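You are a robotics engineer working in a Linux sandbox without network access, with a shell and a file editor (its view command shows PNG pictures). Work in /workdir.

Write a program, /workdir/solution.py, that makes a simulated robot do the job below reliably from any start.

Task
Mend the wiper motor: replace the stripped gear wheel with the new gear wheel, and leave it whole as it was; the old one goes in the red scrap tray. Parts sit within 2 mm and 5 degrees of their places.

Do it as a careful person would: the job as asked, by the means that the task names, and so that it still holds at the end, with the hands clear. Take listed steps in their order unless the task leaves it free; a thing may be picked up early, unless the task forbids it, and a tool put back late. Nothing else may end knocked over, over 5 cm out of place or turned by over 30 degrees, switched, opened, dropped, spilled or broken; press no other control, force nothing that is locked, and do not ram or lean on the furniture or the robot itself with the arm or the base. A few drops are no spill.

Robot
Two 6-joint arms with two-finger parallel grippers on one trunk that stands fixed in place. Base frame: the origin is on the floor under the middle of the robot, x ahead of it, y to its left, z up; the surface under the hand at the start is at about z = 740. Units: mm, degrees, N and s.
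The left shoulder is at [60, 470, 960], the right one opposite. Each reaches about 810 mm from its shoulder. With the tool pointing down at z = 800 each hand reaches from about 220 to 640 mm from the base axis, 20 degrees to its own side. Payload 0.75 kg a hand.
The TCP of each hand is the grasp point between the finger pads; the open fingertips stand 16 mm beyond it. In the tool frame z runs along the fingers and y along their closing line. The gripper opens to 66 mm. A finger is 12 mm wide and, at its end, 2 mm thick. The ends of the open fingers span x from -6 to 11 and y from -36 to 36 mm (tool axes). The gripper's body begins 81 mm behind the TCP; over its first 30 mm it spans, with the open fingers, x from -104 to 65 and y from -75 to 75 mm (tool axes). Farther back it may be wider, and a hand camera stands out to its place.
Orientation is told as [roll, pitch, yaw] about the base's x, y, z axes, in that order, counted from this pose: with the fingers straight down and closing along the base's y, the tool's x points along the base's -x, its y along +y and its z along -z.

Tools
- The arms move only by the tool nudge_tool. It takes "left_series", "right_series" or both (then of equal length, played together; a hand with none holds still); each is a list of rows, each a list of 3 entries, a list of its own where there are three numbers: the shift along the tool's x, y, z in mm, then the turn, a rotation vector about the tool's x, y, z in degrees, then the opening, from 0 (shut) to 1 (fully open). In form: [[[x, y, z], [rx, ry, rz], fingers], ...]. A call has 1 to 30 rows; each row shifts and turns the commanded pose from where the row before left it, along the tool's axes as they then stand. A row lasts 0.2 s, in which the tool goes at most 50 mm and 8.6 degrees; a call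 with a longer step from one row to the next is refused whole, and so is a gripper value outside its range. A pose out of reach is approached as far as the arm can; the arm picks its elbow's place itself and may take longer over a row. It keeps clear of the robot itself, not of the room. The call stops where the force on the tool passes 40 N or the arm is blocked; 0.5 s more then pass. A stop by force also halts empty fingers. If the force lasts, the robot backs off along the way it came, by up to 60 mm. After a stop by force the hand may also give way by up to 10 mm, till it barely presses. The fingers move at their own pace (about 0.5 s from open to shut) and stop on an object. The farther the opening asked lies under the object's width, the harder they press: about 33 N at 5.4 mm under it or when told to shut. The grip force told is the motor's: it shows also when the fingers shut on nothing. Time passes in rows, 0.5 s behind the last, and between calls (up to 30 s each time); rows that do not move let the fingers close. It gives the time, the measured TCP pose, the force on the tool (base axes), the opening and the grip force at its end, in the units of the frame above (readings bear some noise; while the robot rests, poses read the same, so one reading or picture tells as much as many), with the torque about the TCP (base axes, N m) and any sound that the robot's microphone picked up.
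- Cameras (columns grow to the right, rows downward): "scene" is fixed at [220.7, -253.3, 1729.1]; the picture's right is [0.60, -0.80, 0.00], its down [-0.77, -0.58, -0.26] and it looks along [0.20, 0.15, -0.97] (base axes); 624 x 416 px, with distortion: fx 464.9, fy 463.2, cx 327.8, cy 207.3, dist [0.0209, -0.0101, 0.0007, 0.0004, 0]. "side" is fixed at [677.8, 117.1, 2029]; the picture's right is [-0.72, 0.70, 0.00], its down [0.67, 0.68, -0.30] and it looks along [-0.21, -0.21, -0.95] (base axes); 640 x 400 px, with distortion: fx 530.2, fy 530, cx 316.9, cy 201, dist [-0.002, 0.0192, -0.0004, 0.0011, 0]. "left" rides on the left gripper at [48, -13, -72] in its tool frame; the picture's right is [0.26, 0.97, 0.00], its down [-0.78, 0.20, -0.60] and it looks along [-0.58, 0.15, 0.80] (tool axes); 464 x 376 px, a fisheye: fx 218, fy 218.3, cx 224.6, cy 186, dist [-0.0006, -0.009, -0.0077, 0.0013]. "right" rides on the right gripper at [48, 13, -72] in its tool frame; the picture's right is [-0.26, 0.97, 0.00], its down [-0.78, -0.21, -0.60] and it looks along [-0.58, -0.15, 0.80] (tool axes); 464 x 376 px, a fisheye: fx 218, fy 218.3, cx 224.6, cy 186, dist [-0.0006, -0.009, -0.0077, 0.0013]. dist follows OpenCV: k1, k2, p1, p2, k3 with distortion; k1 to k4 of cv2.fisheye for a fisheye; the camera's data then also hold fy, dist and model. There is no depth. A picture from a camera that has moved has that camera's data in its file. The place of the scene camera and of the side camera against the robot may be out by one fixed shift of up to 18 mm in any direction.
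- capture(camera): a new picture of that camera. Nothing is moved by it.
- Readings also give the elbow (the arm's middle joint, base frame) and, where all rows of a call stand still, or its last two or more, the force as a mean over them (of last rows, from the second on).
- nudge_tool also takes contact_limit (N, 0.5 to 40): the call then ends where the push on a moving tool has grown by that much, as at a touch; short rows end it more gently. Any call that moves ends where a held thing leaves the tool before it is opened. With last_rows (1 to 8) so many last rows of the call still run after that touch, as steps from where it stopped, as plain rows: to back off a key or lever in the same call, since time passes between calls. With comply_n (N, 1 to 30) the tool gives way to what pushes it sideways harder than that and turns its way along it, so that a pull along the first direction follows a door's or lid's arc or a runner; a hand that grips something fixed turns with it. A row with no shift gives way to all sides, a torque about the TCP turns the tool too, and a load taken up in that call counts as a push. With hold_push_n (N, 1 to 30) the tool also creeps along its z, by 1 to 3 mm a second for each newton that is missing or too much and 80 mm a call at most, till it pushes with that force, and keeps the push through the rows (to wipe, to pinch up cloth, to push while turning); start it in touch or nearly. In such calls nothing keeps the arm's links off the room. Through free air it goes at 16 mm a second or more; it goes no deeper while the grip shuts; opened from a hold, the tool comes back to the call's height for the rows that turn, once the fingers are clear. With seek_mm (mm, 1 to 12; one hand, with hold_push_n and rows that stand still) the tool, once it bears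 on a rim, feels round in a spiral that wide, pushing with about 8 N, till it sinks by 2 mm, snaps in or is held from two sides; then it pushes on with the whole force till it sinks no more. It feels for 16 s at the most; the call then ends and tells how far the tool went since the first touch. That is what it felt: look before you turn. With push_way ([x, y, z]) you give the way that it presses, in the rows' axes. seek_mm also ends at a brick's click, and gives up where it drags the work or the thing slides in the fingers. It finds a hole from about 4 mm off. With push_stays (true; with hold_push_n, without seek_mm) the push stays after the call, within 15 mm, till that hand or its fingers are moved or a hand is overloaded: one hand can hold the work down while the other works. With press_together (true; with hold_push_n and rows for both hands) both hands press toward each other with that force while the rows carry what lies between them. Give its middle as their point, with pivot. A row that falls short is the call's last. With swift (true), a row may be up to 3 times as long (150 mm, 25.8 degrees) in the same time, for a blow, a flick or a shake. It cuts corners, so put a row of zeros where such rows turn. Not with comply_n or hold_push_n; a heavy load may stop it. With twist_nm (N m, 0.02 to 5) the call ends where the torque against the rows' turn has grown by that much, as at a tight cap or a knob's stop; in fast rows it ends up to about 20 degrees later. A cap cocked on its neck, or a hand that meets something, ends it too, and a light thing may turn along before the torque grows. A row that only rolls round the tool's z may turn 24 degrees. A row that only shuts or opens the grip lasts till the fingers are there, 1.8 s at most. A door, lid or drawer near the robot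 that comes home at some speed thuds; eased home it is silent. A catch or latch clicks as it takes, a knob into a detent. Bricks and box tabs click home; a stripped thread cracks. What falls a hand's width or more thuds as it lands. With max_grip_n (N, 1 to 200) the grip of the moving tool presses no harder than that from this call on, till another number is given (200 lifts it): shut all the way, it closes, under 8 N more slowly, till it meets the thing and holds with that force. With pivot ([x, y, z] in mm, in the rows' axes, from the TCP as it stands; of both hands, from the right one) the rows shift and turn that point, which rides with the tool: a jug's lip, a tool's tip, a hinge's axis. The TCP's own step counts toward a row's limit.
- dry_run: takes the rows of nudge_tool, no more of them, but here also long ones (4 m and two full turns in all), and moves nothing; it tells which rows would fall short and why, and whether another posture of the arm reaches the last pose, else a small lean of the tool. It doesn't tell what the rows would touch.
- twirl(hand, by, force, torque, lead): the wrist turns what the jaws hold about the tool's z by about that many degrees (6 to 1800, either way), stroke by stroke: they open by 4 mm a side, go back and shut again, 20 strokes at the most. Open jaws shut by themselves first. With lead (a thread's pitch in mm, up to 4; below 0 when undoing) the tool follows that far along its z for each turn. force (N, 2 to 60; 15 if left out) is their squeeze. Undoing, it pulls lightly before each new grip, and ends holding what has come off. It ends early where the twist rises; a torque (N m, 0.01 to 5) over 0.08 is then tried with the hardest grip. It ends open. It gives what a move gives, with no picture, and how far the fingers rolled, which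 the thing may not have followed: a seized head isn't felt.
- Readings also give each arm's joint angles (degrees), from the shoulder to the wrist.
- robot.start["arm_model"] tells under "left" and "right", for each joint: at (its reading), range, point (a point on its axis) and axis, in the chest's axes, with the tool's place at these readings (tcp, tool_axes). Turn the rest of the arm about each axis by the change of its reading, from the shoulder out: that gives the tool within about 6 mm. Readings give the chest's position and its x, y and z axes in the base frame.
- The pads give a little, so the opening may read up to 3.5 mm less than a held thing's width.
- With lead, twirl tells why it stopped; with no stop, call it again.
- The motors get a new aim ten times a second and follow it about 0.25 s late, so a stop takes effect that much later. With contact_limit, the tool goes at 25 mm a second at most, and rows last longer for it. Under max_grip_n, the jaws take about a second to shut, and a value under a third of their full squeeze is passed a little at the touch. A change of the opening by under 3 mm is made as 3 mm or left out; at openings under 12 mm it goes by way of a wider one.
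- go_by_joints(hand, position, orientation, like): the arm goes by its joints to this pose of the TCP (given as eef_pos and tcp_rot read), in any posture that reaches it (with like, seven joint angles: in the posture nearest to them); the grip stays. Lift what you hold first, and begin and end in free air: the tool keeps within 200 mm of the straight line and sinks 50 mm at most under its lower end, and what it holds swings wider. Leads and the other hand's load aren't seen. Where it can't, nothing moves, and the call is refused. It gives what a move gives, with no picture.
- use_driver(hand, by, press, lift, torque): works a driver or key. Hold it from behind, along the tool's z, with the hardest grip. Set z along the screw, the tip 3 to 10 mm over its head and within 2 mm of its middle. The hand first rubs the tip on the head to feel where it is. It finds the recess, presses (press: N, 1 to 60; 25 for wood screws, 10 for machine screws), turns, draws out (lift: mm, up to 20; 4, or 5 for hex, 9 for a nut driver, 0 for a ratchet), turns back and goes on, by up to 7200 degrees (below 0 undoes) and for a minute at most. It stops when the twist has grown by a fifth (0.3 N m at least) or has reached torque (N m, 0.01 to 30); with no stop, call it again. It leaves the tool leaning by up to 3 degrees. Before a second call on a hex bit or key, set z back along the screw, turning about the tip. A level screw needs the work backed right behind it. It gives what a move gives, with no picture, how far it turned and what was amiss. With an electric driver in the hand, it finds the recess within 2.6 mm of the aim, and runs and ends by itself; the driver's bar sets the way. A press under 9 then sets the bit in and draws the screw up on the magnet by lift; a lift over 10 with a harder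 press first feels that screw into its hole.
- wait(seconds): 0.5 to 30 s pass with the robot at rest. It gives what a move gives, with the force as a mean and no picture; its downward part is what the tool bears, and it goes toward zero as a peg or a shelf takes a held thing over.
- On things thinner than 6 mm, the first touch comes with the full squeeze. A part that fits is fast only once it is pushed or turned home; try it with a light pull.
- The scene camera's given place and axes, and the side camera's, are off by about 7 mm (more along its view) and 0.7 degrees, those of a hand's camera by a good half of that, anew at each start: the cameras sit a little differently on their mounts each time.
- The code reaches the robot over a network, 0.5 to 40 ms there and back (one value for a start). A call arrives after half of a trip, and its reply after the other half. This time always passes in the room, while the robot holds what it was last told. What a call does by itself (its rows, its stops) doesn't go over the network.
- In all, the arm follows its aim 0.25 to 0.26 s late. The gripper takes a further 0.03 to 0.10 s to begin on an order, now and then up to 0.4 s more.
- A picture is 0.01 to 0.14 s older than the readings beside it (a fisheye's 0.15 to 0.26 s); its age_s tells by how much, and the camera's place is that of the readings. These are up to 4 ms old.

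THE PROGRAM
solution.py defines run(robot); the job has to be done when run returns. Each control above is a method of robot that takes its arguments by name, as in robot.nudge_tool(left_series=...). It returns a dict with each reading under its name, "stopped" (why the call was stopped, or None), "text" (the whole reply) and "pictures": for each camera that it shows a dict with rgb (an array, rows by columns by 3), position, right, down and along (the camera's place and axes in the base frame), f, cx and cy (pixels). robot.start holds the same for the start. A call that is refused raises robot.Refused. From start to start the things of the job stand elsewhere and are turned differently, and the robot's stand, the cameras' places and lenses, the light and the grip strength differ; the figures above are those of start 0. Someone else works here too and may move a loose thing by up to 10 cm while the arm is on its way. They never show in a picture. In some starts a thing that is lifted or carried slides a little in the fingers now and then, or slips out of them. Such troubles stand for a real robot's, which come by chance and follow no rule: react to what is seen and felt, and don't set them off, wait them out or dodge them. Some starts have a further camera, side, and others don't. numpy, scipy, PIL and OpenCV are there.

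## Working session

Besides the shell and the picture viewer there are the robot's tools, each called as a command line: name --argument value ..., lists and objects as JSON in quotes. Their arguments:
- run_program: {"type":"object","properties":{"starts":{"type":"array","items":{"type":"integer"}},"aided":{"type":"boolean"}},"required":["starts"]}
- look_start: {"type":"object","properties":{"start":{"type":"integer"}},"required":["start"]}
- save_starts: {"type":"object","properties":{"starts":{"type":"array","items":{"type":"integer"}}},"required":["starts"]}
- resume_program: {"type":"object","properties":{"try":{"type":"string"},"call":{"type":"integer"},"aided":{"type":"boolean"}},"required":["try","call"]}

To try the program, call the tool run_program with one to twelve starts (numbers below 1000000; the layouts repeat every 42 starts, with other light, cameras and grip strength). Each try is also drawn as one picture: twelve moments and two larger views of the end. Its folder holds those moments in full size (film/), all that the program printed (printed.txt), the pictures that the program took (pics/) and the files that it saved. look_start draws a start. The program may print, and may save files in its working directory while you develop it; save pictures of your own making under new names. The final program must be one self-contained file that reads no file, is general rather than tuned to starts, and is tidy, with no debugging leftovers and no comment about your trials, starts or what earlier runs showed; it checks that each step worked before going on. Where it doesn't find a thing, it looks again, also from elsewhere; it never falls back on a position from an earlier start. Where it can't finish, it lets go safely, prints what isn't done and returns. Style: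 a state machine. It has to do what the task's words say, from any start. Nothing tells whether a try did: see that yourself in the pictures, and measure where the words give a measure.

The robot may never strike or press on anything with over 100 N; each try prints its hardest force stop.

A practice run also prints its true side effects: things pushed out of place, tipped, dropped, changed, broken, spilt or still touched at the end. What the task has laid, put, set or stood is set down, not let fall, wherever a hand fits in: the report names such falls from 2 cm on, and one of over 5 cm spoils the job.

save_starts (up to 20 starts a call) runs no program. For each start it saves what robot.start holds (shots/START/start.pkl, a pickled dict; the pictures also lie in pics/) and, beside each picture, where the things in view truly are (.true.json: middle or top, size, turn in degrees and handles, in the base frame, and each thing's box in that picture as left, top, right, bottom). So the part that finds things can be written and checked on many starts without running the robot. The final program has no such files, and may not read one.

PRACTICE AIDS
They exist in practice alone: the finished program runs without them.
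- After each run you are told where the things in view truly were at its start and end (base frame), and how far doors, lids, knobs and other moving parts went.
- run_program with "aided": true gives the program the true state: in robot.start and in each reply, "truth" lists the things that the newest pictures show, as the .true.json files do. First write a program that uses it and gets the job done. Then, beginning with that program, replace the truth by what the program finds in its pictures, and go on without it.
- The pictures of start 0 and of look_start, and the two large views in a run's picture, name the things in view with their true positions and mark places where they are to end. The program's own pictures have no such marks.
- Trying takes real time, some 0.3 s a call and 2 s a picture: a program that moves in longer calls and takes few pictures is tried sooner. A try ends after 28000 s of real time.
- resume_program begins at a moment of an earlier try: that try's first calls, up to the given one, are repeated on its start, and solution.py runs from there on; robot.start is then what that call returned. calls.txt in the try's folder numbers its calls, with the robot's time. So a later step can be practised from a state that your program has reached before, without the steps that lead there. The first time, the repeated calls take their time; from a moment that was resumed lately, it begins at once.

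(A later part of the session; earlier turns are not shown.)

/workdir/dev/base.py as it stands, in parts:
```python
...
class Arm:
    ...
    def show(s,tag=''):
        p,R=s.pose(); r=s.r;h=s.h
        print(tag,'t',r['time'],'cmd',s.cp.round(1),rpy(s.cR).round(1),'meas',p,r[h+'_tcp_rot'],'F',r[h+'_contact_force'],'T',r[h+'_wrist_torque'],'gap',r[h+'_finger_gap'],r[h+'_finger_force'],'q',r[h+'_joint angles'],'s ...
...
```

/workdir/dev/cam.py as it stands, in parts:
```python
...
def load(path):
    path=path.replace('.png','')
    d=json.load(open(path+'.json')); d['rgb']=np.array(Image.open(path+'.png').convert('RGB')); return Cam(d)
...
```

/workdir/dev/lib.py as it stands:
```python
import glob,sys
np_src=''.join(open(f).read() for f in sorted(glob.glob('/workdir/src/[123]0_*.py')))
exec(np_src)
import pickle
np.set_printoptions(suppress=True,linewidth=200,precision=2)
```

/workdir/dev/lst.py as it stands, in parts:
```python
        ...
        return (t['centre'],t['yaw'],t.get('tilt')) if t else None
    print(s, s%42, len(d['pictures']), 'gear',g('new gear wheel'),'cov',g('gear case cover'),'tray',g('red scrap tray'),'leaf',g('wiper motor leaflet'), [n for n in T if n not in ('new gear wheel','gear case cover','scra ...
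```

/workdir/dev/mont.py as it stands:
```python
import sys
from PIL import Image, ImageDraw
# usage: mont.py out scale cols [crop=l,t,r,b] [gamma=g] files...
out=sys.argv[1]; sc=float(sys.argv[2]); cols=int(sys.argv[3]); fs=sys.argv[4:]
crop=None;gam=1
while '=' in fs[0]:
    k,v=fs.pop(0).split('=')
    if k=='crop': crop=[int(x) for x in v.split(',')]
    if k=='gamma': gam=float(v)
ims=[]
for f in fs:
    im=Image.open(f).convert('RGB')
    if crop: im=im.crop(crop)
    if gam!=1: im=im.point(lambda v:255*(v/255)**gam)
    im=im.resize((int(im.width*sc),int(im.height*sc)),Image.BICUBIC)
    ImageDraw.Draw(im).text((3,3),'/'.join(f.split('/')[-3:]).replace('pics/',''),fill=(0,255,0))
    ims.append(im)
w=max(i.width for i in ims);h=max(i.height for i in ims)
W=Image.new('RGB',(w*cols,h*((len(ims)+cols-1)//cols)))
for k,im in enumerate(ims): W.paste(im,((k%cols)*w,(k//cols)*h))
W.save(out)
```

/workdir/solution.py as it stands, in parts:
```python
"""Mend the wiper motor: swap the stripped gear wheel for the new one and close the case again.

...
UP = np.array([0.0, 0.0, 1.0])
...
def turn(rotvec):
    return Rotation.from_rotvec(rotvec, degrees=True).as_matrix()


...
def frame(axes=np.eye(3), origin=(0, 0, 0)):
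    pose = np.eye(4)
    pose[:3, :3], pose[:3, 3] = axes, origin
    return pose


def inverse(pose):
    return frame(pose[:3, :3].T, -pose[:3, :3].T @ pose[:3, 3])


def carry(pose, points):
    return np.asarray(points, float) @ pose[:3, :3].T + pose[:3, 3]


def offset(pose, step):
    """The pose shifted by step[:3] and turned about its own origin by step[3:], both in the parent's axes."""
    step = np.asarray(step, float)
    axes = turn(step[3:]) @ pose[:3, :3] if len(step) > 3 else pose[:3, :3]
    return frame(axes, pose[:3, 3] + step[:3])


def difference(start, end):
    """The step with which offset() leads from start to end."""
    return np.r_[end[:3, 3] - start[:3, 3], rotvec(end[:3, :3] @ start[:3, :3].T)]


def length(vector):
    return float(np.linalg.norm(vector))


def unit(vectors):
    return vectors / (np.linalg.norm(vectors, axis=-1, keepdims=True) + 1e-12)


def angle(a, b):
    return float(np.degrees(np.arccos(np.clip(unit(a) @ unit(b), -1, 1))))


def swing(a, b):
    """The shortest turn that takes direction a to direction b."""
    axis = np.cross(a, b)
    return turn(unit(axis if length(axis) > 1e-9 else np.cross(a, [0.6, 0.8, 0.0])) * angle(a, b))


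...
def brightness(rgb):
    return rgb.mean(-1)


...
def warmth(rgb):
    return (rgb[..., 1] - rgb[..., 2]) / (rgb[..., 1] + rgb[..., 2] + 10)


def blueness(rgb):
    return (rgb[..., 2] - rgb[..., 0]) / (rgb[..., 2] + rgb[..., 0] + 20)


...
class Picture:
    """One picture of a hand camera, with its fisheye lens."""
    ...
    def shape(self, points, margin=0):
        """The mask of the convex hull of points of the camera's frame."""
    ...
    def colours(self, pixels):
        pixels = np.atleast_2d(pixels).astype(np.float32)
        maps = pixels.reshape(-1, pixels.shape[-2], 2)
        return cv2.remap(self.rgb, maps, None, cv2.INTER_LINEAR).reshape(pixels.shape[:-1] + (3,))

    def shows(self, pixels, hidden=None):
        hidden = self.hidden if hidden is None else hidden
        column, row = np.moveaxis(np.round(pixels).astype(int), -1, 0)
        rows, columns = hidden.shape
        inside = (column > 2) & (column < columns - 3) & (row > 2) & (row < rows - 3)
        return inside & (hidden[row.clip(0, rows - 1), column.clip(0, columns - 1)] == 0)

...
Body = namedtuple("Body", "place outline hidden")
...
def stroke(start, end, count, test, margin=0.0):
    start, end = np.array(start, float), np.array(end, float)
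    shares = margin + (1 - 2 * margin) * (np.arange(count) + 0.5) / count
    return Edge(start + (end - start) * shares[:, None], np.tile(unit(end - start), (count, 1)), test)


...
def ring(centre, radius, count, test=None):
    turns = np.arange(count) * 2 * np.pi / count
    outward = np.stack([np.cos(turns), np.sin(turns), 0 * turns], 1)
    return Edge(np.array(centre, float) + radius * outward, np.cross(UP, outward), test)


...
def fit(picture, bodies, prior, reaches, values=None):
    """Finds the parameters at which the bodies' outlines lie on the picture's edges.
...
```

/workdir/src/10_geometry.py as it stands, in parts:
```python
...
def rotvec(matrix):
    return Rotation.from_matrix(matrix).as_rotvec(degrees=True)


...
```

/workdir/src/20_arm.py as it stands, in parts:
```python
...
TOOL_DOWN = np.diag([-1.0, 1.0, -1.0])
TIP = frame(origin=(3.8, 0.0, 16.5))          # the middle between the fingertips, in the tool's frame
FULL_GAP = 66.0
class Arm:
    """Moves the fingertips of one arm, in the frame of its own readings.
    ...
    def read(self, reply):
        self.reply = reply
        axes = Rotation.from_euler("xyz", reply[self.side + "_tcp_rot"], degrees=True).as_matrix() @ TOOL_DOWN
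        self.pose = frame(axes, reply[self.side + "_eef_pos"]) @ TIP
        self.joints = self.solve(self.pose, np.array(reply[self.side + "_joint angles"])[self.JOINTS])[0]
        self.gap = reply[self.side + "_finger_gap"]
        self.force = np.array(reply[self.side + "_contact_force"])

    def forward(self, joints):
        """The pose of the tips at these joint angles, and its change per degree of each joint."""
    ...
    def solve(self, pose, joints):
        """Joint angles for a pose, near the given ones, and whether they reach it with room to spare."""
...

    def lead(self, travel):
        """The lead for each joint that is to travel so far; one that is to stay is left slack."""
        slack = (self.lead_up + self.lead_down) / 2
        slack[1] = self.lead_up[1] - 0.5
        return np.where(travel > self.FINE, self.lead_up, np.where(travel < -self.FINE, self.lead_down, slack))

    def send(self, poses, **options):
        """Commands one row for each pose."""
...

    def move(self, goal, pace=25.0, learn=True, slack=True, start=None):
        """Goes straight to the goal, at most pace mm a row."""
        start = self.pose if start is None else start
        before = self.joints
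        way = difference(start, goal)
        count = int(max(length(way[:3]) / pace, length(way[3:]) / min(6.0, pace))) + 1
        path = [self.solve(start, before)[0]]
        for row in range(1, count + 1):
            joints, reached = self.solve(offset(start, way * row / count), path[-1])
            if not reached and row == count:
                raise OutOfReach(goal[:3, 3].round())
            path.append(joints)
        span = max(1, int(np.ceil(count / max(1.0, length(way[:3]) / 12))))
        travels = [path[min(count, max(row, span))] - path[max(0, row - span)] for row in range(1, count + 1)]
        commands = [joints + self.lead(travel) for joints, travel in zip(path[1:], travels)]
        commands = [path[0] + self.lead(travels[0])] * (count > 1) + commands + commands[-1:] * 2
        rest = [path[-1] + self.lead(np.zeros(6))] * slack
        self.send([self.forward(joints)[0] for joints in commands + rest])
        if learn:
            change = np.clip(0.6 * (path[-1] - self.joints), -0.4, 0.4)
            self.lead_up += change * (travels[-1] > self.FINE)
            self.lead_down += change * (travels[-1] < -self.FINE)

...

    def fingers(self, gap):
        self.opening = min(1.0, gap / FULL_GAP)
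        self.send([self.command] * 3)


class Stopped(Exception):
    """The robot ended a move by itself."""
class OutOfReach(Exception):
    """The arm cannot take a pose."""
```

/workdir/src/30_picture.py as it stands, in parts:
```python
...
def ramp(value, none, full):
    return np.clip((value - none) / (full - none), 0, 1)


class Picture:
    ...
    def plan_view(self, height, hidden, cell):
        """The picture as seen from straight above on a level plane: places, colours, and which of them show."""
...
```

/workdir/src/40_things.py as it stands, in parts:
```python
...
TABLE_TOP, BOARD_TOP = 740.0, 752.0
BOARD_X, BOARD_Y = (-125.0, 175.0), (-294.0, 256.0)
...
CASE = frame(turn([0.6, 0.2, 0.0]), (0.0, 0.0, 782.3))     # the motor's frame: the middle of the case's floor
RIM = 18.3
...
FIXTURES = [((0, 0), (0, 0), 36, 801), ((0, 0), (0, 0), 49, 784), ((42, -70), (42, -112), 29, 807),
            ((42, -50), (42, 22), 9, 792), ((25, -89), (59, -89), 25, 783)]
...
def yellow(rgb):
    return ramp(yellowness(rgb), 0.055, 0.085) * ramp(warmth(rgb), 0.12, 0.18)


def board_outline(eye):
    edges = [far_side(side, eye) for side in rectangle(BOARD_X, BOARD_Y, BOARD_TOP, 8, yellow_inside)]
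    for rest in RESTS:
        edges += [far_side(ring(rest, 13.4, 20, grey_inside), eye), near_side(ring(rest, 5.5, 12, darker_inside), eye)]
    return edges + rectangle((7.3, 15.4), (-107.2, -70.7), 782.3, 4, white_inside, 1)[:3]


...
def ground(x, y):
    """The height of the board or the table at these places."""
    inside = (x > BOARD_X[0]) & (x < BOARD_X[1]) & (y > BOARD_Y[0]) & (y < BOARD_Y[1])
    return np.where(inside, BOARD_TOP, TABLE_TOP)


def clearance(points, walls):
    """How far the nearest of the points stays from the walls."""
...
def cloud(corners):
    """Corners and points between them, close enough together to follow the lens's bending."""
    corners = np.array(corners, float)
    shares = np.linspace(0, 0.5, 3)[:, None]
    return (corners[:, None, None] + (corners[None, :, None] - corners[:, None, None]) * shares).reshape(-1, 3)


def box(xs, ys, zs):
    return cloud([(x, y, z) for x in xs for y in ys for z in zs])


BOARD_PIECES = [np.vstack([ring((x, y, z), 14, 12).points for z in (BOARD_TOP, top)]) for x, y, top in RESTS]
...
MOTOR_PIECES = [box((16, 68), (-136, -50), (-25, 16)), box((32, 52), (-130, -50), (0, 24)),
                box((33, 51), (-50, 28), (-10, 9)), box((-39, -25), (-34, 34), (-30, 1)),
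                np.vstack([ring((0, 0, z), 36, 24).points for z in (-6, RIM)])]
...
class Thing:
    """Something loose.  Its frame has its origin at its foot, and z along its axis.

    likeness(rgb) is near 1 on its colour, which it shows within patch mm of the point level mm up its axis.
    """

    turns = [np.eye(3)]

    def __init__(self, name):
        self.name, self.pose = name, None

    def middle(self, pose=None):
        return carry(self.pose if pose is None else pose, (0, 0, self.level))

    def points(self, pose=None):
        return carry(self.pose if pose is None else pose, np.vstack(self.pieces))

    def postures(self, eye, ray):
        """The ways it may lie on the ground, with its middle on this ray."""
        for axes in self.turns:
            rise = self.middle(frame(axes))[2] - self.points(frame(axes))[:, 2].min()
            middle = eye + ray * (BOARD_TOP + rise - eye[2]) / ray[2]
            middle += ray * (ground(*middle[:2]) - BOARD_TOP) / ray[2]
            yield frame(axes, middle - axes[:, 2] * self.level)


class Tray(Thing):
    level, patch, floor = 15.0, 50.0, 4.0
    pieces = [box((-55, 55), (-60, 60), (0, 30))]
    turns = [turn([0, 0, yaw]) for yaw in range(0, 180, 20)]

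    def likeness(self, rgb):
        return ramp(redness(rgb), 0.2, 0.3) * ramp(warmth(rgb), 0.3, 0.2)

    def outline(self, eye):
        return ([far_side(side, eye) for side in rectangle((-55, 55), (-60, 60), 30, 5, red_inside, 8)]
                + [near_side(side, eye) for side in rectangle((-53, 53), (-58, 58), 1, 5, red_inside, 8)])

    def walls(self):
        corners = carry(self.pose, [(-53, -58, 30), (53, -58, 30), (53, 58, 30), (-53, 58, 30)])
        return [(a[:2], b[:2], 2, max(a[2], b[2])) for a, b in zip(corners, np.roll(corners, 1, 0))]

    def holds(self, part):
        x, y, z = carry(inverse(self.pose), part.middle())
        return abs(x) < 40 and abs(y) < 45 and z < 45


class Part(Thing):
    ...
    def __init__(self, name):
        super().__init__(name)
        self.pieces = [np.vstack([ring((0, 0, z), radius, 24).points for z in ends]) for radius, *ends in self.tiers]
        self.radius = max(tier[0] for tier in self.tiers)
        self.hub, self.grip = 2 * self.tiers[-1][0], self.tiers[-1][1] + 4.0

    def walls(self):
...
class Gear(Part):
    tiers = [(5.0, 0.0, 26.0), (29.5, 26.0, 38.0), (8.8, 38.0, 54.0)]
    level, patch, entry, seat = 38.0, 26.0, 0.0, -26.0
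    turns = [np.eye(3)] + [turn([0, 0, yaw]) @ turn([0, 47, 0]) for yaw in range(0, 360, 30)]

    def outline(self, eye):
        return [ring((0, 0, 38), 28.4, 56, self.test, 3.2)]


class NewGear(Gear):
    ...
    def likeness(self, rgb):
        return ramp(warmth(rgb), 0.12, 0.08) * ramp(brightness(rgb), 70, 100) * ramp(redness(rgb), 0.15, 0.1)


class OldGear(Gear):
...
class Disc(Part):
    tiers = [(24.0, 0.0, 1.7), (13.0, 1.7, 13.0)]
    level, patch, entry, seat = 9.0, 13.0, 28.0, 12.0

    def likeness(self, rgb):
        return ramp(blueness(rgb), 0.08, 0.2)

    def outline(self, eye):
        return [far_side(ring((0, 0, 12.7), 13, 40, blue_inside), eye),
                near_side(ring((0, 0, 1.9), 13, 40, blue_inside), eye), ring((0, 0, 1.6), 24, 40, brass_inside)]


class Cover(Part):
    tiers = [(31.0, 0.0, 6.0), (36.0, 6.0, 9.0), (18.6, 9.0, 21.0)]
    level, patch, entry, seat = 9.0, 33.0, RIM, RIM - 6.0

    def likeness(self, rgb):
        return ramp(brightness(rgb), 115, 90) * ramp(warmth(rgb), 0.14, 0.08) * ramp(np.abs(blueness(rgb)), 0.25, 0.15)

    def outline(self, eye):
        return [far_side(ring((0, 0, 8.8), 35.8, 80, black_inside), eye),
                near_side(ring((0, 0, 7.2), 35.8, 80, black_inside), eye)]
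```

```bash
cd /workdir && python3 - <<'EOF'
s=open('src/40_things.py').read()
s=s.replace('''    likeness(rgb) is near 1 on its colour, which it shows within patch mm of the point level mm up its axis.
''','''    likeness(rgb) is near 1 on its colour.  That shows at its spots, and from afar within patch mm of its middle,
    which lies level mm up its axis.
''')
s=s.replace('''    pieces = [box((-55, 55), (-60, 60), (0, 30))]
''','''    pieces = [box((-55, 55), (-60, 60), (0, 30))]
    spots = ring((0, 0, 20), 44, 24).points
''')
s=s.replace('''    level, patch, entry, seat = 38.0, 26.0, 0.0, -26.0
''','''    level, patch, entry, seat = 38.0, 26.0, 0.0, -26.0
    spots = ring((0, 0, 38), 19, 24).points
''')
s=s.replace('''    level, patch, entry, seat = 9.0, 13.0, 28.0, 12.0
''','''    level, patch, entry, seat = 9.0, 13.0, 28.0, 12.0
    spots = ring((0, 0, 12), 11.5, 24).points
''')
s=s.replace('''    level, patch, entry, seat = 9.0, 33.0, RIM, RIM - 6.0
''','''    level, patch, entry, seat = 9.0, 33.0, RIM, RIM - 6.0
    spots = ring((0, 0, 9), 28, 24).points
''')
s=s.replace('''        self.hub, self.grip = 2 * self.tiers[-1][0], self.tiers[-1][1] + 4.0
''','''        radius, bottom, top = self.tiers[-1]
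        self.hub, self.grip = 2 * radius, bottom + 0.36 * (top - bottom)
''')
open('src/40_things.py','w').write(s)

s=open('src/20_arm.py').read()
s=s.replace('''        self.pose = frame(axes, reply[self.side + "_eef_pos"]) @ TIP
        self.joints = self.solve(self.pose, np.array(reply[self.side + "_joint angles"])[self.JOINTS])[0]
        self.gap = reply[self.side + "_finger_gap"]
        self.force = np.array(reply[self.side + "_contact_force"])
''','''        self.joints = np.array(reply[self.side + "_joint angles"])[self.JOINTS]
        self.note(frame(axes, reply[self.side + "_eef_pos"]) @ TIP)
        self.gap = reply[self.side + "_finger_gap"]
        self.force = np.array(reply[self.side + "_contact_force"])

    def note(self, pose):
        self.pose, self.joints = pose, self.solve(pose, self.joints)[0]
''')
s=s.replace('''    def lead(self, travel):''','''    def reaches(self, pose):
        away = pose[:3, 3] - self.shoulder
        return self.solve(pose, [np.degrees(np.arctan2(away[1], away[0])), 10, 80, 0, 80, 0])[1]

    def lead(self, travel):''')
s=s.replace('''    def move(self, goal, pace=25.0, learn=True, slack=True, start=None):
        """Goes straight to the goal, at most pace mm a row."""
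        start = self.pose if start is None else start
        before = self.joints
        way = difference(start, goal)
        count = int(max(length(way[:3]) / pace, length(way[3:]) / min(6.0, pace))) + 1
        path = [self.solve(start, before)[0]]
''','''    def move(self, goal, pace=25.0, learn=True):
        """Goes straight to the goal, at most pace mm a row."""
        start, way = self.pose, difference(self.pose, goal)
        count = int(max(length(way[:3]) / pace, length(way[3:]) / min(6.0, pace))) + 1
        path = [self.joints]
''')
s=s.replace('''        rest = [path[-1] + self.lead(np.zeros(6))] * slack
        self.send([self.forward(joints)[0] for joints in commands + rest])
''','''        self.send([self.forward(joints)[0] for joints in commands + [path[-1] + self.lead(np.zeros(6))]])
''')
s=s.replace('''    def fingers(self, gap):''','''    def recover(self):
        """After a stop the commanded pose is unknown: rises into free air and sets it anew."""
        self.command = self.pose
        self.send([offset(self.pose, UP * height) for height in range(5, 55, 5)])
        goal = offset(self.pose, UP * 5)
        tool = goal @ inverse(TIP)
        angles = Rotation.from_matrix(tool[:3, :3] @ TOOL_DOWN).as_euler("xyz", degrees=True)
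        self.read(self.robot.go_by_joints(hand=self.side, position=tool[:3, 3].tolist(), orientation=angles.tolist(),
                                          like=list(self.reply[self.side + "_joint angles"])))
        self.command = goal

    def fingers(self, gap):''')
open('src/20_arm.py','w').write(s)
EOF
cat > src/50_hand.py <<'EOF'
# -------------------------------------------------------------------------------------------------- hand

SAFE_HEIGHT = 826.0          # nothing on the board stands as high
FINGER = [cloud([(4.9, 0, 0), (-4.9, 0, 0), (4.9, 2.1, 0), (-4.9, 2.1, 0), (12, 3, -32), (12, 13, -32),
                 (-28, 6.5, -62), (-28, 25, -62)]),
          cloud([(12, 8, -32), (15, 15, -42), (15, 35, -42), (15, 35, -55), (15, 15, -55), (-28, 6.5, -62),
                 (-28, 55, -62)])]
GRIPPER = np.vstack([box((-108, 61), (-75, 75), (-97,)), box((30, 60), (0, 28), (-86,))])
LOOKOUTS = [(-110, -130, 950), (-130, 40, 950), (-110, -290, 950), (40, -230, 950), (10, -40, 950), (120, -150, 920)]


def finger_pieces(gap):
    return [(piece + [0, gap / 2, 0]) * [1, side, 1] for piece in FINGER for side in (-1, 1)]


def finger_outline(gap):
    strokes = [((4.85, 0.1, 0), (-4.85, 0.1, 0), 5, 0.15), ((-4.85, 0.1, 0), (-27.6, 6.5, -61.5), 14, 0.03),
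               ((11.9, 13, -31.5), (4.85, 2.1, 0), 12, 0.05)]
    return [stroke(*((np.array(ends) + [0, gap / 2, 0]) * [1, side, 1])[::side], count, black_inside, margin)
            for *ends, count, margin in strokes for side in (-1, 1)]


def leaning(place, yaw, lean):
    """The tips at a place, pointing down and by lean degrees towards yaw."""
    return frame(turn(UP * yaw) @ turn([0, -lean, 0]) @ TOOL_DOWN, place)


class Hand:
    """The right hand with its camera: knows where its tips, the motor and the loose things are on the board."""

    def __init__(self, robot, things):
        self.robot, self.things = robot, things
        self.arm = Arm(robot, "right")
        self.base = np.eye(4)                   # the frame of the readings
        self.error = np.zeros(6)                # from where the tips are read to where they are
        self.mount = self.camera = None         # the camera in the tips' frame: as it is told, and as it truly is
        self.motor = CASE
        self.load = self.hold = None            # the part in the fingers, and its pose in the tips' frame
        self.picture, self.sightings = None, []

    @property
    def tip(self):
        return offset(self.base @ self.arm.pose, self.error)

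    def reading(self, tip):
        return inverse(self.base) @ frame(turn(-self.error[3:]) @ tip[:3, :3], tip[:3, 3] - self.error[:3])

    # -- seeing

    def calibrate(self):
        """Finds the camera's true place on the hand from the open fingers, where they show against the light."""
        picture = Picture(self.robot.capture(camera="right")["pictures"]["right"])
        self.mount = inverse(self.arm.pose) @ picture.pose
        fingers = Body(lambda step: inverse(offset(self.mount, step)), lambda eye: finger_outline(self.arm.gap), None)
        result = fit(picture, [fingers], [3, 3, 3, 0.2, 0.2, 0.2], (20, 14, 8, 4, 2, 2))
        if result.found[0] > 0.7 * result.sought[0]:
            self.camera = offset(self.mount, result.values)
        return self.camera is not None

    def capture(self):
        picture = self.picture = Picture(self.robot.capture(camera="right")["pictures"]["right"])
        self.arm.note(picture.pose @ inverse(self.mount))
        picture.pose = self.tip @ self.camera
        picture.hidden |= picture.shape(self.tip, finger_pieces(self.arm.gap), 2)
        if self.load:
            self.load.pose = self.tip @ self.hold

    def hidden_by(self, things):
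        mask = self.picture.hidden.copy()
        for thing in things:
            if thing.pose is not None:
                mask |= self.picture.shape(thing.pose, thing.pieces, 2)
        return mask

    def landmarks(self, tip, shift, tilt, reaches):
        """Fits the board and the motor near this pose of the tips; gives their poses and the share that was found."""
        self.picture.pose = tip @ self.camera
        hidden = self.hidden_by(self.things)

        def board(values):
            return inverse(offset(tip, values[:6]) @ self.camera)

        bodies = [Body(board, board_outline, hidden),
                  Body(lambda values: board(values) @ offset(self.motor, values[6:]), motor_outline, hidden)]
        result = fit(self.picture, bodies, [shift] * 3 + [tilt] * 3 + [0.3, 0.3, 0.1, 0.25, 0.25, 0.25], reaches)
        motor = offset(self.motor, result.values[6:]) if result.found[1] > 30 else self.motor
        return offset(tip, result.values[:6]), motor, result.found.sum() / max(50, result.sought.sum())

    def settle_on(self, tip):
        """Takes this as the tips' pose, and lays the frame of the readings so that it suits all such sightings."""
        self.sightings.append([complex(*self.arm.pose[:2, 3]), complex(*tip[:2, 3])])
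        read, seen = np.transpose(self.sightings)
        spin = np.vdot(read - read.mean(), seen - seen.mean()) + 500 * complex(*self.base[:2, 0])
        shift = seen.mean() - read.mean() * spin / abs(spin)
        self.base = frame(turn(UP * np.angle(spin, deg=True)), (shift.real, shift.imag, 0))
        self.error = difference(self.base @ self.arm.pose, tip)

    def look(self):
        """Takes a picture and corrects the poses of the tips, the motor and the load; tells whether it could."""
        self.capture()
        for shift, tilt, reaches in ((2.5, 1.0, (10, 6, 3, 2)), (8, 2.5, (30, 20, 12, 6, 3, 2))):
            tip, motor, share = self.landmarks(self.tip, shift, tilt, reaches)
            if share > 0.5:
                self.motor = motor
                self.settle_on(tip)
                break
        self.picture.pose = self.tip @ self.camera
        if self.load:
            self.watch_load()
        return share > 0.5

    def find_board(self):
        """Looks for the board's yellow rectangle, turned any way, in a new picture."""
        self.capture()
        cell = 6
        places, rgb, shown = self.picture.plan_view(BOARD_TOP, None, cell)
        evidence = ((2 * yellow(rgb) - 1) * shown).astype(np.float32)
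        grid = np.stack(np.meshgrid(*[np.arange(-60, 61) * cell] * 2, [0], indexing="ij"), -1)[:, :, 0]
        guesses = []
        for yaw in range(0, 360, 4):
            inside = ground(*np.moveaxis(grid @ turn(UP * yaw), -1, 0)[:2]) == BOARD_TOP
            score = cv2.filter2D(evidence, -1, inside.astype(np.float32), borderType=cv2.BORDER_CONSTANT)
            best = np.unravel_index(score.argmax(), score.shape)
            guesses.append((score[best], inverse(frame(turn(UP * yaw), places[best] * [1, 1, 0]))))
        first = int(np.argmax([score for score, _ in guesses]))
        for _, board in (guesses[first], guesses[(first + len(guesses) // 2) % len(guesses)]):
            tip, _, share = self.landmarks(board @ self.tip, 25, 5, (35, 25, 16, 10, 6, 3, 2))
            self.picture.pose = tip @ self.camera
            if share > 0.5 and self.shown_share(carry(CASE, box((25, 59), (-125, -60), (20,))), black) > 0.4:
                self.base = board @ self.base
                self.settle_on(tip)
                return True
        return False

    def shown_share(self, points, likeness, hidden=None):
        """The share of those points that show which have a colour; nothing where few of them show."""
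        pixels = self.picture.pixels(carry(inverse(self.picture.pose), points))
        shown = self.picture.shows(pixels, hidden)
        return likeness(self.picture.colours(pixels))[shown].mean() if shown.mean() > 0.25 else np.nan

    def match(self, thing, pose, shift, tilt, reaches):
        """Fits a thing near a pose in the newest picture; gives its pose and the share of its outline found."""
        picture, middle = self.picture, frame(origin=(0, 0, thing.level))
        distance = length(thing.middle(pose) - picture.pose[:3, 3])
        hidden = self.hidden_by([other for other in self.things if other is not thing and other.pose is not None
                                 and length(other.middle() - picture.pose[:3, 3]) < distance])

        def moved(values):
            return offset(pose @ middle, values) @ inverse(middle)

        body = Body(lambda values: inverse(picture.pose) @ moved(values), thing.outline, hidden)
        result = fit(picture, [body], np.r_[np.broadcast_to(shift, 3), np.broadcast_to(tilt, 3)], reaches)
        coloured = self.shown_share(carry(moved(result.values), thing.spots), thing.likeness, hidden) > 0.5
        return moved(result.values), coloured * result.found[0] / max(30, result.sought[0])

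    def watch_load(self):
        """Checks how the part sits in the fingers, since it may slide."""
        for shift, tilt, reaches in ((0.5, 1.0, (4, 2, 2)), (4, 8, (18, 12, 7, 4, 2, 2))):
            pose, share = self.match(self.load, self.tip @ self.hold, shift, tilt, reaches)
            if share > 0.55:
                self.hold = inverse(self.tip) @ pose
                break
        self.load.pose = self.tip @ self.hold

    def follow(self, thing):
        """Corrects the pose of a thing that has kept its place; tells whether it has."""
        pose, share = self.match(thing, thing.pose, (3, 3, 1.5), thing.play, (12, 7, 4, 2, 2))
        if share > 0.55:
            thing.pose = pose
        return share > 0.55

    def glimpses(self, thing):
        """Places in the newest picture with the thing's colour and size, the best first."""
        picture, cell = self.picture, 3
        hidden = (self.hidden_by([other for other in self.things if other is not thing and other is not thing.under])
                  | picture.shape(np.eye(4), BOARD_PIECES, 2) | picture.shape(self.motor, MOTOR_PIECES, 2))
        places, rgb, shown = picture.plan_view(BOARD_TOP + thing.level, hidden, cell)
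        layers = np.dstack([thing.likeness(rgb) * shown, shown]).astype(np.float32)

        def within(radius):
            kernel = cv2.getStructuringElement(cv2.MORPH_ELLIPSE, (2 * int(radius / cell) + 1,) * 2)
            return cv2.filter2D(layers, -1, kernel.astype(np.float32)), kernel.sum()

        (inner, area), (outer, _) = within(thing.patch), within(1.8 * thing.patch)
        outer -= inner
        score = inner[..., 0] / np.maximum(inner[..., 1], 0.5 * area) - outer[..., 0] / (outer[..., 1] + 1)
        score[(np.abs(places[..., 0] - 10) > 250) | (np.abs(places[..., 1] + 60) > 400)] = 0
        found = []
        while score.max() > 0.25 and len(found) < 3:
            found.append(places[np.unravel_index(score.argmax(), score.shape)])
            score[np.linalg.norm(places - found[-1], axis=-1) < 2 * thing.patch] = 0
        return found

    def recognise(self, thing):
        """Finds the thing in the newest picture, however it lies; tells whether it could."""
        eye = self.picture.pose[:3, 3]
        matches = [self.match(thing, pose, (6, 6, 2), np.maximum(thing.play, 3), (20, 12, 7, 4, 2, 2))
                   for place in self.glimpses(thing) for pose in thing.postures(eye, unit(place - eye))]
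        pose, share = max(matches, key=lambda match: match[1], default=(None, 0))
        if share > 0.55:
            thing.pose = pose
        return share > 0.55

    def inspect(self, thing, place):
        """Looks for the thing from close above a place."""
        try:
            self.travel(self.natural(place + UP * (25 + 1.3 * thing.patch)))
        except OutOfReach:
            return False
        return (thing.pose is not None and self.follow(thing)) or self.recognise(thing)

    def find(self, thing, near):
        """Looks for the thing near a place, and then from one lookout after the other."""
        if near is not None and self.inspect(thing, near):
            return True
        thing.pose = None
        for lookout in [None] + LOOKOUTS:
            if lookout:
                self.travel(self.natural(np.array(lookout, float), 0))
            for place in self.glimpses(thing):
                if self.inspect(thing, place):
                    return True
        return False

    # -- moving

    def bearing(self, place):
        away = place - carry(self.base, self.arm.shoulder)
        return np.degrees(np.arctan2(away[1], away[0]))

    def natural(self, place, lean=15):
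        """The tips at a place, leaning away from the shoulder by lean degrees, or as much more as the arm needs."""
        for more in range(0, 45, 5):
            tip = leaning(place, self.bearing(place), lean + more)
            if self.arm.reaches(self.reading(self.raised(tip))):
                return tip
        raise OutOfReach(place.round())

    def walls(self, but):
        return FIXTURES + [wall for thing in self.things if thing is not but and thing.pose is not None
                           for wall in thing.walls()]

    def stance(self, part, pose, holds):
        """The handiest pose of the tips that has the part at this pose, with any spin and one of these holds."""
        hand = np.vstack(finger_pieces(part.opening) + [GRIPPER])
        walls, options = self.walls(part), []
        for rank, hold in enumerate(holds):
            for spin in range(0, 360, 10):
                tip = pose @ frame(turn(UP * spin)) @ inverse(hold)
                points = carry(tip, hand)
                awkward = length(difference(leaning(tip[:3, 3], self.bearing(tip[:3, 3]), 15), tip)[3:])
                if np.all(points[:, 2] > ground(points[:, 0], points[:, 1])):
                    options.append((awkward + 8 * rank + 10 * max(0, 8 - clearance(points, walls)), tip))
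        for _, tip in sorted(options, key=lambda option: option[0]):
            if self.arm.reaches(self.reading(tip)) and self.arm.reaches(self.reading(self.raised(tip))):
                return tip
        raise OutOfReach(pose[:3, 3].round())

    def raised(self, tip):
        """The pose straight above, at which the tips and their load pass over everything."""
        lowest = self.load.points(tip @ self.hold)[:, 2].min() if self.load else tip[2, 3]
        return offset(tip, UP * max(0.0, SAFE_HEIGHT - lowest))

    def go(self, tip, pace=25.0, learn=True):
        self.arm.move(self.reading(tip), pace, learn)
        if self.load and self.arm.gap < self.load.hub - 6:
            raise Stopped("the fingers are empty")

    def travel(self, goal):
        """Goes to the goal, or to a safe height over it, and looks."""
        start, goal = self.raised(self.tip), self.raised(goal)
        way = difference(start, goal)
        if start[2, 3] > self.tip[2, 3] + 3 and length(way[:2]) + length(way[3:]) > 8:
            self.go(start, 12)
        if length(way[3:]) > 100:
            self.go(self.raised(self.natural((start[:3, 3] + goal[:3, 3]) / 2)))
        self.go(goal)
        self.look()

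    def load_in(self, place):
        """The load's foot in the frame of a place."""
        return carry(inverse(place), self.load.pose[:3, 3])

    def bring(self, place, height, pace=4.0, learn=True):
        """Brings the load's foot to a height over a place and its axis in line, and looks."""
        axes = self.load.pose[:3, :3]
        pose = frame(swing(axes[:, 2], place[:3, 2]) @ axes, carry(place, UP * height))
        self.go(pose @ inverse(self.hold), pace, learn)
        self.look()


EOF
cat > src/60_job.py <<'EOF'
# --------------------------------------------------------------------------------------------------- job

class Failed(Exception):
    """A step did not work and cannot be tried again."""


class Job:
    """The state machine: each state is a method that gives the next one."""

    MOST_TURNS = 24

    def __init__(self, robot):
        self.robot = robot
        self.old, self.new = OldGear("stripped gear wheel"), NewGear("new gear wheel")
        self.disc, self.cover, self.tray = Disc("contact disc"), Cover("cover"), Tray("scrap tray")
        self.old.under = self.tray
        self.parts = [self.old, self.new, self.disc, self.cover]
        self.hand = Hand(robot, self.parts + [self.tray])
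        self.stack = []                 # the parts in the gear case, from the bottom up
        self.part = self.then = None    # the part in work, and the state that follows its lifting
        self.turns = 0

    def run(self):
        state = self.make_room
        while state:
            try:
                state = state()
            except Stopped as stop:
                print("stopped:", stop)
                state = self.recover
            except (Failed, OutOfReach, self.robot.Refused) as trouble:
                print("cannot go on:", type(trouble).__name__, trouble)
                state = None if state == self.give_up else self.give_up

    # -- getting ready

    def make_room(self):
        left = Arm(self.robot, "left")
        left.move(frame(left.pose[:3, :3], (250, 330, 1030)))
        return self.find_motor

    def find_motor(self):
        hand = self.hand
        for place in ((320, -170, 950), (270, -20, 960), (400, -330, 960), (250, -330, 1000)):
            hand.go(hand.natural(np.array(place, float), 0))
            if (hand.camera is not None or hand.calibrate()) and hand.find_board():
                break
        else:
            raise Failed("the work board is not in sight")
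        for place in ((-110, -200, 950), (-70, -90, 920)):
            hand.travel(hand.natural(np.array(place, float), 0))
        self.stack = [self.old, self.disc, self.cover]
        self.place_stack()
        return self.find_things

    def find_things(self):
        for thing in (self.new, self.tray):
            self.find(thing)
        return self.plan

    def find(self, thing):
        if not self.hand.find(thing, None if thing.pose is None else thing.middle()):
            raise Failed(f"the {thing.name} is not to be found")

    def seat_of(self, part):
        return self.hand.motor @ frame(origin=UP * part.seat)

    def place_stack(self):
        for part in self.stack:
            part.pose = self.seat_of(part)

    def plan(self):
        """Picks the next part to move and where it goes."""
        self.turns += 1
        if self.turns > self.MOST_TURNS:
            raise Failed("too many attempts")
        whole = [self.new, self.disc, self.cover]
        if self.old in self.stack:
            self.part = self.stack[-1]
            self.then = self.scrap if self.part is self.old else self.park
        elif not self.tray.holds(self.old):
            self.part, self.then = self.old, self.scrap
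        elif self.stack != whole:
            self.part, self.then = whole[len(self.stack)], self.line_up
        else:
            return self.finish
        return self.approach

    # -- taking a part

    def approach(self):
        hand, part = self.hand, self.part
        hand.arm.fingers(part.opening)
        if part not in self.stack:
            self.find(part)
        holds = [inverse(leaning(UP * part.grip, 0, lean)) for lean in (15, 25, 35)]
        hand.hold = inverse(hand.stance(part, part.pose, holds)) @ part.pose
        hand.travel(part.pose @ frame(origin=UP * 22) @ inverse(hand.hold))
        return self.grasp

    def grasp(self):
        hand, part = self.hand, self.part

        def go_to(height, pace):
            hand.go(part.pose @ frame(origin=UP * height) @ inverse(hand.hold), pace)
            hand.look()

        def in_place():
            self.place_stack()
            return part in self.stack or hand.follow(part)

        def miss():
            return carry(inverse(part.pose), hand.tip[:3, 3]) - UP * part.grip

        for height in (20, 5, 0, 0, 0, 0):
            if not in_place():
                hand.go(offset(hand.tip, part.pose[:3, 2] * 25), 5)
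                return self.plan
            if miss()[2] > height + 8 or (height == 0 and length(miss() * [1, 1, 0.7]) > 0.9):
                go_to(height, 10 if height > 5 else 4)
            elif height == 0:
                break
        in_place()
        hand.arm.fingers(0)
        if abs(hand.arm.gap - part.hub + 1) > 3:
            print(f"missed the {part.name}")
            return self.let_go
        hand.load, hand.hold = part, inverse(hand.tip) @ part.pose
        hand.look()
        return self.lift

    def lift(self):
        hand, part = self.hand, self.part
        if part in self.stack:
            for _ in range(10):
                height = hand.load_in(hand.motor)[2]
                if height > part.entry + 2:
                    break
                hand.bring(hand.motor, min(height + 12, part.entry + 5), 2)
            else:
                raise Failed(f"the {part.name} does not come out")
            self.stack.remove(part)
        else:
            hand.go(offset(hand.tip, UP * 15), 3)
            hand.look()
        return self.then

    # -- putting it somewhere

    def carry_over(self, place):
        hand = self.hand
        hand.travel(hand.stance(self.part, place, [hand.hold]))

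    def sink(self, place, most):
        """Lowers the load till its foot is at the place, commanding at most so much farther; gives the rest."""
        hand, press = self.hand, 0.0
        while (height := hand.load_in(place())[2]) > 0.6 and press <= most:
            hand.bring(place(), max(0.0, height - 10) - press, 2, learn=False)
            if hand.load_in(place())[2] > height - 0.5:
                press += 2 + press / 2
        if press:
            hand.go(hand.tip, learn=False)
        return height

    def bare(self, spot):
        """Whether nothing but the board shows round this spot."""
        points = np.vstack([ring(spot, radius, 24).points for radius in range(8, int(self.part.radius) + 8, 8)])
        hidden = self.hand.hidden_by([self.part]) | self.hand.picture.shape(self.hand.motor, MOTOR_PIECES, 3)
        return not self.hand.shown_share(points, yellow, hidden) < 0.9

    def park(self):
        hand, part = self.hand, self.part
        walls, edge = hand.walls(part), part.radius + 12
        spots = [np.array([x, y, BOARD_TOP]) for x in np.arange(BOARD_X[0] + edge, BOARD_X[1] - edge, 8)
                 for y in np.arange(BOARD_Y[0] + edge, BOARD_Y[1] - edge, 8)]
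        room = [min(clearance(np.array([spot - UP * 200]), walls) - part.radius, 30) for spot in spots]
        ranked = sorted((length(spot[:2]) - 8 * free, *spot) for spot, free in zip(spots, room) if free > 12)
        for _, *spot in ranked:
            place = frame(origin=spot)
            if hand.arm.reaches(hand.reading(leaning(spot + UP * 110, hand.bearing(np.array(spot)), 12))):
                if self.bare(spot):
                    self.carry_over(place)
                    if self.bare(spot):
                        hand.bring(place, 8, 12)
                        self.sink(lambda: place, 5)
                        return self.let_go
        raise Failed(f"there is no room for the {part.name}")

    def scrap(self):
        hand, tray = self.hand, self.tray

        def floor():
            return tray.pose @ frame(origin=UP * tray.floor)

        for _ in range(3):
            self.carry_over(floor())
            if hand.follow(tray):
                hand.bring(floor(), 32, 12)
                if hand.follow(tray):
                    hand.bring(floor(), 8, 8)
                    self.sink(floor, 5)
                    return self.let_go
            if not hand.recognise(tray):
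                self.find(tray)
        raise Failed("the tray does not keep still")

    def line_up(self):
        self.place_stack()
        self.carry_over(self.hand.motor @ frame(origin=UP * (self.part.entry + 8)))
        return self.insert

    def insert(self):
        """Lines the part up just over its seat and lowers it; where it lands on the edge, tries a little aside."""
        hand, part = self.hand, self.part
        aims = [np.zeros(3)] * 2 + [turn(UP * yaw) @ [far, 0, 0] for far in (1.2, 2.2) for yaw in range(0, 360, 60)]
        for aim in aims:
            def place():
                return hand.motor @ frame(origin=aim)

            for attempt in range(6):
                hand.bring(place(), part.entry + 3)
                if length(hand.load_in(place())[:2]) < 0.35 + 0.08 * attempt:
                    break
            hand.bring(place(), part.entry - 5, 2, learn=False)
            if hand.load_in(place())[2] < part.entry - 2:
                self.sink(lambda: self.seat_of(part), 25)
                return self.let_go
        raise Failed(f"the {part.name} does not go in")

    def let_go(self):
        hand, part = self.hand, self.part
        hand.arm.fingers(part.opening)
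        hand.load = None
        hand.go(offset(hand.tip, part.pose[:3, 2] * 22), 4)
        return self.check

    def check(self):
        """Looks where the part has come to lie."""
        hand, part = self.hand, self.part
        self.find(part)
        seat = self.seat_of(part)
        if part not in self.stack and length(part.pose[:3, 3] - seat[:3, 3]) < 2.5:
            self.stack.append(part)
        return self.plan

    # -- troubles and the end

    def recover(self):
        hand = self.hand
        hand.arm.recover()
        if hand.load and hand.arm.gap < hand.load.hub - 6:
            hand.load = None
            hand.arm.fingers(self.part.opening)
            return self.check
        raise Failed("the arm met something")

    def finish(self):
        hand = self.hand
        hand.arm.fingers(FULL_GAP)
        hand.travel(hand.natural(np.array(LOOKOUTS[0], float), 0))
        print("done: the new gear wheel is in, the case is closed and the old wheel is in the scrap tray")

    def give_up(self):
        print("not done")


def run(robot):
    Job(robot).run()
EOF
python3 - <<'EOF'
s=open('/workdir/src/40_things.py').read()
s=s.replace('''    turns = [np.eye(3)]

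    def __init__(self, name):
        self.name, self.pose = name, None
''','''    turns = [np.eye(3)]
    play = (1.0, 1.0, 1.0)

    def __init__(self, name):
        self.name, self.pose, self.under = name, None, None
''').replace('''    level, patch, floor = 15.0, 50.0, 4.0
''','''    level, patch, floor = 15.0, 50.0, 4.0
    play = (1.0, 1.0, 8.0)
''').replace('''        self.hub, self.grip = 2 * radius, bottom + 0.36 * (top - bottom)
''','''        self.hub, self.opening, self.grip = 2 * radius, 2 * radius + 18, bottom + 0.36 * (top - bottom)
''').replace('''def board_outline(eye):''','''def black(rgb):
    return ramp(brightness(rgb), 115, 90) * ramp(warmth(rgb), 0.14, 0.08) * ramp(np.abs(blueness(rgb)), 0.25, 0.15)


def board_outline(eye):''').replace('''        return ramp(brightness(rgb), 115, 90) * ramp(warmth(rgb), 0.14, 0.08) * ramp(np.abs(blueness(rgb)), 0.25, 0.15)

    def outline''','''        return black(rgb)

    def outline''')
open('/workdir/src/40_things.py','w').write(s)
EOF
cat > dev/tail.py <<'EOF'


# ---- dev logging
import pickle, traceback, zlib
np.set_printoptions(suppress=True, linewidth=250, precision=1)
LOG, TR = [], []
def _say(*a): TR.append(' '.join(str(x) for x in a))
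_NAMES = {'stripped gear wheel': 'stripped gear wheel', 'new gear wheel': 'new gear wheel', 'contact disc': 'contact disc', 'cover': 'gear case cover', 'scrap tray': 'red scrap tray'}
class _Spy:
    def __init__(s, r): s.r = r; s.start = r.start; s.Refused = r.Refused; s.last = None; s.n = 0; s.t = 0
    def __getattr__(s, k):
        def f(**kw):
            s.n += 1
            rep = getattr(s.r, k)(**kw)
            if k == 'capture': s.last = rep
            s.t = rep.get('time', s.t)
            if rep.get('stopped') or rep.get('sound') or 'sound' in rep.get('text', '') or 'heard' in rep.get('text', ''): _say('   REPLY', s.n, k, rep['text'][:900].replace('\n', ' | '))
            return rep
        return f
def _wrap(cls, name, after):
    old = getattr(cls, name)
    def f(s, *a, **k):
        r = old(s, *a, **k); after(s, r, *a, **k); return r
    setattr(cls, name, f)
_STATE = ['']; _LM = [None]; _MS = []
def _lm(s, r, *a): _LM[0] = r[2]
def _match(s, r, thing, *a): _MS.append((thing.name[:3], round(float(r[1]), 2)))
def _look(s, r):
    rep = s.robot.last; p = dict(rep['pictures']['right']); p['rgb'] = cv2.imencode('.png', np.asarray(p['rgb'], np.uint8))[1]
    LOG.append(dict(tag=_STATE[0], pic=p, tip=s.tip, cam=s.camera, read=s.arm.pose, q=s.arm.joints, gap=s.arm.gap, truth=rep.get('truth'), motor=s.motor, load=s.load and s.load.name, hold=s.hold, poses={t.name: t.pose for t in s.things}, call=s.robot.n, base=s.base))
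    x = ''
    if s.load:
        x = f"{s.load.name[:3]} foot {s.load_in(s.motor)} ax {np.degrees((inverse(s.motor) @ s.load.pose)[:2, 2])} hold {carry(s.hold, UP * s.load.grip)} {np.degrees(s.hold[:2, 2])}"
    tr = ' '.join(f"{t['name'][:3]}{[int(v) for v in t['centre']]}/{t['tilt']}" for t in rep.get('truth') or [] if t['name'] in ('wiper motor', _NAMES.get(_JOB[0].part and _JOB[0].part.name)))
    _say(len(LOG) - 1, f'c{s.robot.n}', _STATE[0], 'tip', s.tip[:3, 3], 'err', s.error, 'lm %.2f' % (_LM[0] or 0), 'mot', difference(CASE, s.motor), 'F', s.arm.force, 'g', s.arm.gap, x, _MS[-3:], tr); _MS.clear()
def _seen(s, r, thing): _say('     ', thing.name, r, _MS[-14:], None if thing.pose is None else (thing.middle(), np.degrees(thing.pose[:2, 2]))); _MS.clear()
def _move(s, r, goal, pace=25, learn=True): _say('        miss', difference(goal, s.pose), 'p', pace, 'up', s.lead_up.round(2).tolist(), 'dn', s.lead_down.round(2).tolist())
_wrap(Hand, 'landmarks', _lm); _wrap(Hand, 'match', _match); _wrap(Hand, 'look', _look); _wrap(Hand, 'find_board', _look)
_wrap(Hand, 'follow', _seen); _wrap(Hand, 'recognise', _seen); _wrap(Arm, 'move', _move)
_JOB = [None]; _SEQ = []
def _state(name):
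    old = getattr(Job, name)
    def f(s):
        _STATE[0] = name; _say('==', name, s.part and s.part.name, 't', s.robot.t)
        if name not in ('plan', 'grasp', 'lift', 'let_go', 'check', 'line_up', 'make_room', 'find_motor', 'find_things'): _SEQ.append(f"{name[:4]}:{s.part.name[:3] if s.part else ''}")
        return old(s)
    setattr(Job, name, f)
for _n in STATES if 'STATES' in globals() else 'make_room find_motor find_things plan approach grasp lift park scrap line_up insert let_go check recover finish give_up'.split():
    if hasattr(Job, _n): _state(_n)
def run(robot):
    try:
        _JOB[0] = Job(_Spy(robot)); _JOB[0].run()
    except Exception:
        print(traceback.format_exc()[-900:])
    finally:
        print(' '.join(_SEQ), 'looks', len(LOG))
        pickle.dump(LOG, open('log.pkl', 'wb')); open('trace.txt', 'w').write('\n'.join(TR) + '\n')
EOF
cat > mk.sh <<'EOF'
#!/bin/sh
cd /workdir
if [ "$1" = final ]; then cat src/[1-6]0_*.py > solution.py; else cat src/[1-6]0_*.py dev/tail.py $1 > solution.py; fi
python3 -c "import ast;ast.parse(open('solution.py').read())"; wc -l solution.py
EOF
chmod +x mk.sh; ./mk.sh
```

```text
1266 solution.py
```

```bash
cd /workdir && sed -i 's/\[123\]0_/[1-6]0_/' dev/lib.py && cat > dev/t_board.py <<'EOF'
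exec(open('/workdir/dev/lib.py').read())
import time,json
class R:
    def __init__(s,st): s.start=st
    def capture(s,camera): return s.start
for d in sorted(glob.glob('shots/*'),key=lambda d:int(d[6:]))[int(sys.argv[1])::int(sys.argv[2])]:
    st=pickle.load(open(d+'/start.pkl','rb')); J=Job(R(st)); H=J.hand; t=time.time()
    c=H.calibrate()
    if not c: print(d,'nocal'); continue
    ok=H.find_board()
    out=[]
    if ok:
        J.stack=[J.old,J.disc,J.cover]; J.place_stack()
        for th in (J.new,J.tray):
            g=H.glimpses(th); r=H.recognise(th); out.append((len(g),g[0][:2].round() if g else None,r and th.middle().round()))
    print(d[6:],ok,inverse(H.base)[:2,3].round(),rotvec(H.base[:3,:3])[2].round(1),H.error.round(1),out,'%.1fs'%(time.time()-t))
EOF
python3 dev/t_board.py 0 4
```

```text
0 True [425. -41.] 0.0 [ 0.   0.   2.2 -3.5 -1.1  1. ] [(3, array([-101., -140.]), array([-106., -144.,  793.])), (1, array([  94., -239.]), array([  81., -224.,  765.]))] 1.9s
4 False [0. 0.] 0.0 [0. 0. 0. 0. 0. 0.] [] 0.6s
8 False [0. 0.] 0.0 [0. 0. 0. 0. 0. 0.] [] 0.6s
shots/12 nocal
16 False [0. 0.] 0.0 [0. 0. 0. 0. 0. 0.] [] 0.6s
20 True [428.   8.] 0.0 [ 0.   0.   1.2  0.7 -0.5  1.2] [(3, array([-101.,  -17.]), array([-106.,  -19.,  792.])), (1, array([  97., -239.]), array([  81., -224.,  765.]))] 1.7s
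24 False [0. 0.] 0.0 [0. 0. 0. 0. 0. 0.] [] 0.5s
28 False [0. 0.] 0.0 [0. 0. 0. 0. 0. 0.] [] 0.5s
32 False [0. 0.] 0.0 [0. 0. 0. 0. 0. 0.] [] 0.6s
36 False [0. 0.] 0.0 [0. 0. 0. 0. 0. 0.] [] 0.5s
40 False [0. 0.] 0.0 [0. 0. 0. 0. 0. 0.] [] 0.6s
44 False [0. 0.] 0.0 [0. 0. 0. 0. 0. 0.] [] 0.6s
93 False [0. 0.] 0.0 [0. 0. 0. 0. 0. 0.] [] 0.5s
shots/177 nocal
3000 True [429.   4.] 0.0 [ 0.   0.   0.   1.2 -2.2 -0. ] [(3, array([-90., -63.]), array([-95., -64., 792.])), (1, array([ -60., -303.]), array([ -72., -291.,  757.]))] 1.7s
```

```bash
cd /workdir && python3 dev/mont.py /tmp/a.png 0.8 4 $(for i in 4 8 12 16 24 177 93 3000; do echo shots/$i/pics/*right.png; done) && python3 - <<'EOF'
import pickle,glob
for d in sorted(glob.glob('shots/*'),key=lambda d:int(d[6:]))[::5]:
    s=pickle.load(open(d+'/start.pkl','rb')); print(d,s['right_eef_pos'],s['right_tcp_rot'],s['left_eef_pos'],s['left_tcp_rot'])
EOF
```

```text
shots/0 [366.6, -320.2, 1028.6] [-0.1, 0.5, 0.1] [289.4, 21.9, 1053.6] [0.7, 0.4, 0.0]
shots/5 [375.5, -238.6, 1056.8] [-0.3, 0.4, 0.1] [350.8, 47.1, 982.7] [0.7, 0.5, -0.1]
shots/10 [337.0, -390.0, 1103.7] [-0.2, 0.4, 0.0] [354.7, -7.1, 982.1] [0.7, 0.4, 0.0]
shots/15 [375.7, -184.1, 1018.0] [-0.5, 0.5, 0.0] [278.4, 81.4, 1066.4] [0.6, 0.3, 0.0]
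shots/20 [318.8, -155.0, 1066.8] [-0.6, 0.4, 0.1] [342.6, 89.5, 1014.2] [0.5, 0.4, 0.0]
shots/25 [347.8, -283.7, 1063.3] [-0.4, 0.4, 0.1] [353.9, 9.4, 982.6] [0.7, 0.4, -0.1]
shots/30 [381.8, -349.0, 1070.4] [-0.2, 0.5, 0.1] [350.1, 50.1, 1009.4] [0.6, 0.6, -0.1]
shots/35 [362.9, -255.9, 1053.6] [-0.4, 0.4, 0.0] [351.6, 40.6, 983.0] [0.7, 0.5, -0.1]
shots/40 [392.8, -222.2, 1009.0] [-0.4, 0.5, 0.1] [283.7, 60.8, 1065.8] [0.6, 0.4, 0.0]
shots/51 [392.2, -305.9, 1012.7] [-0.3, 0.6, 0.1] [342.3, 90.6, 1030.7] [0.7, 0.4, -0.1]
shots/135 [354.1, -222.8, 1073.1] [-0.5, 0.5, 0.0] [344.8, 81.5, 983.3] [0.7, 0.5, -0.1]
shots/2000 [362.7, -265.6, 1043.5] [-0.3, 0.5, 0.1] [283.6, 60.1, 1042.8] [0.7, 0.3, 0.0]
```

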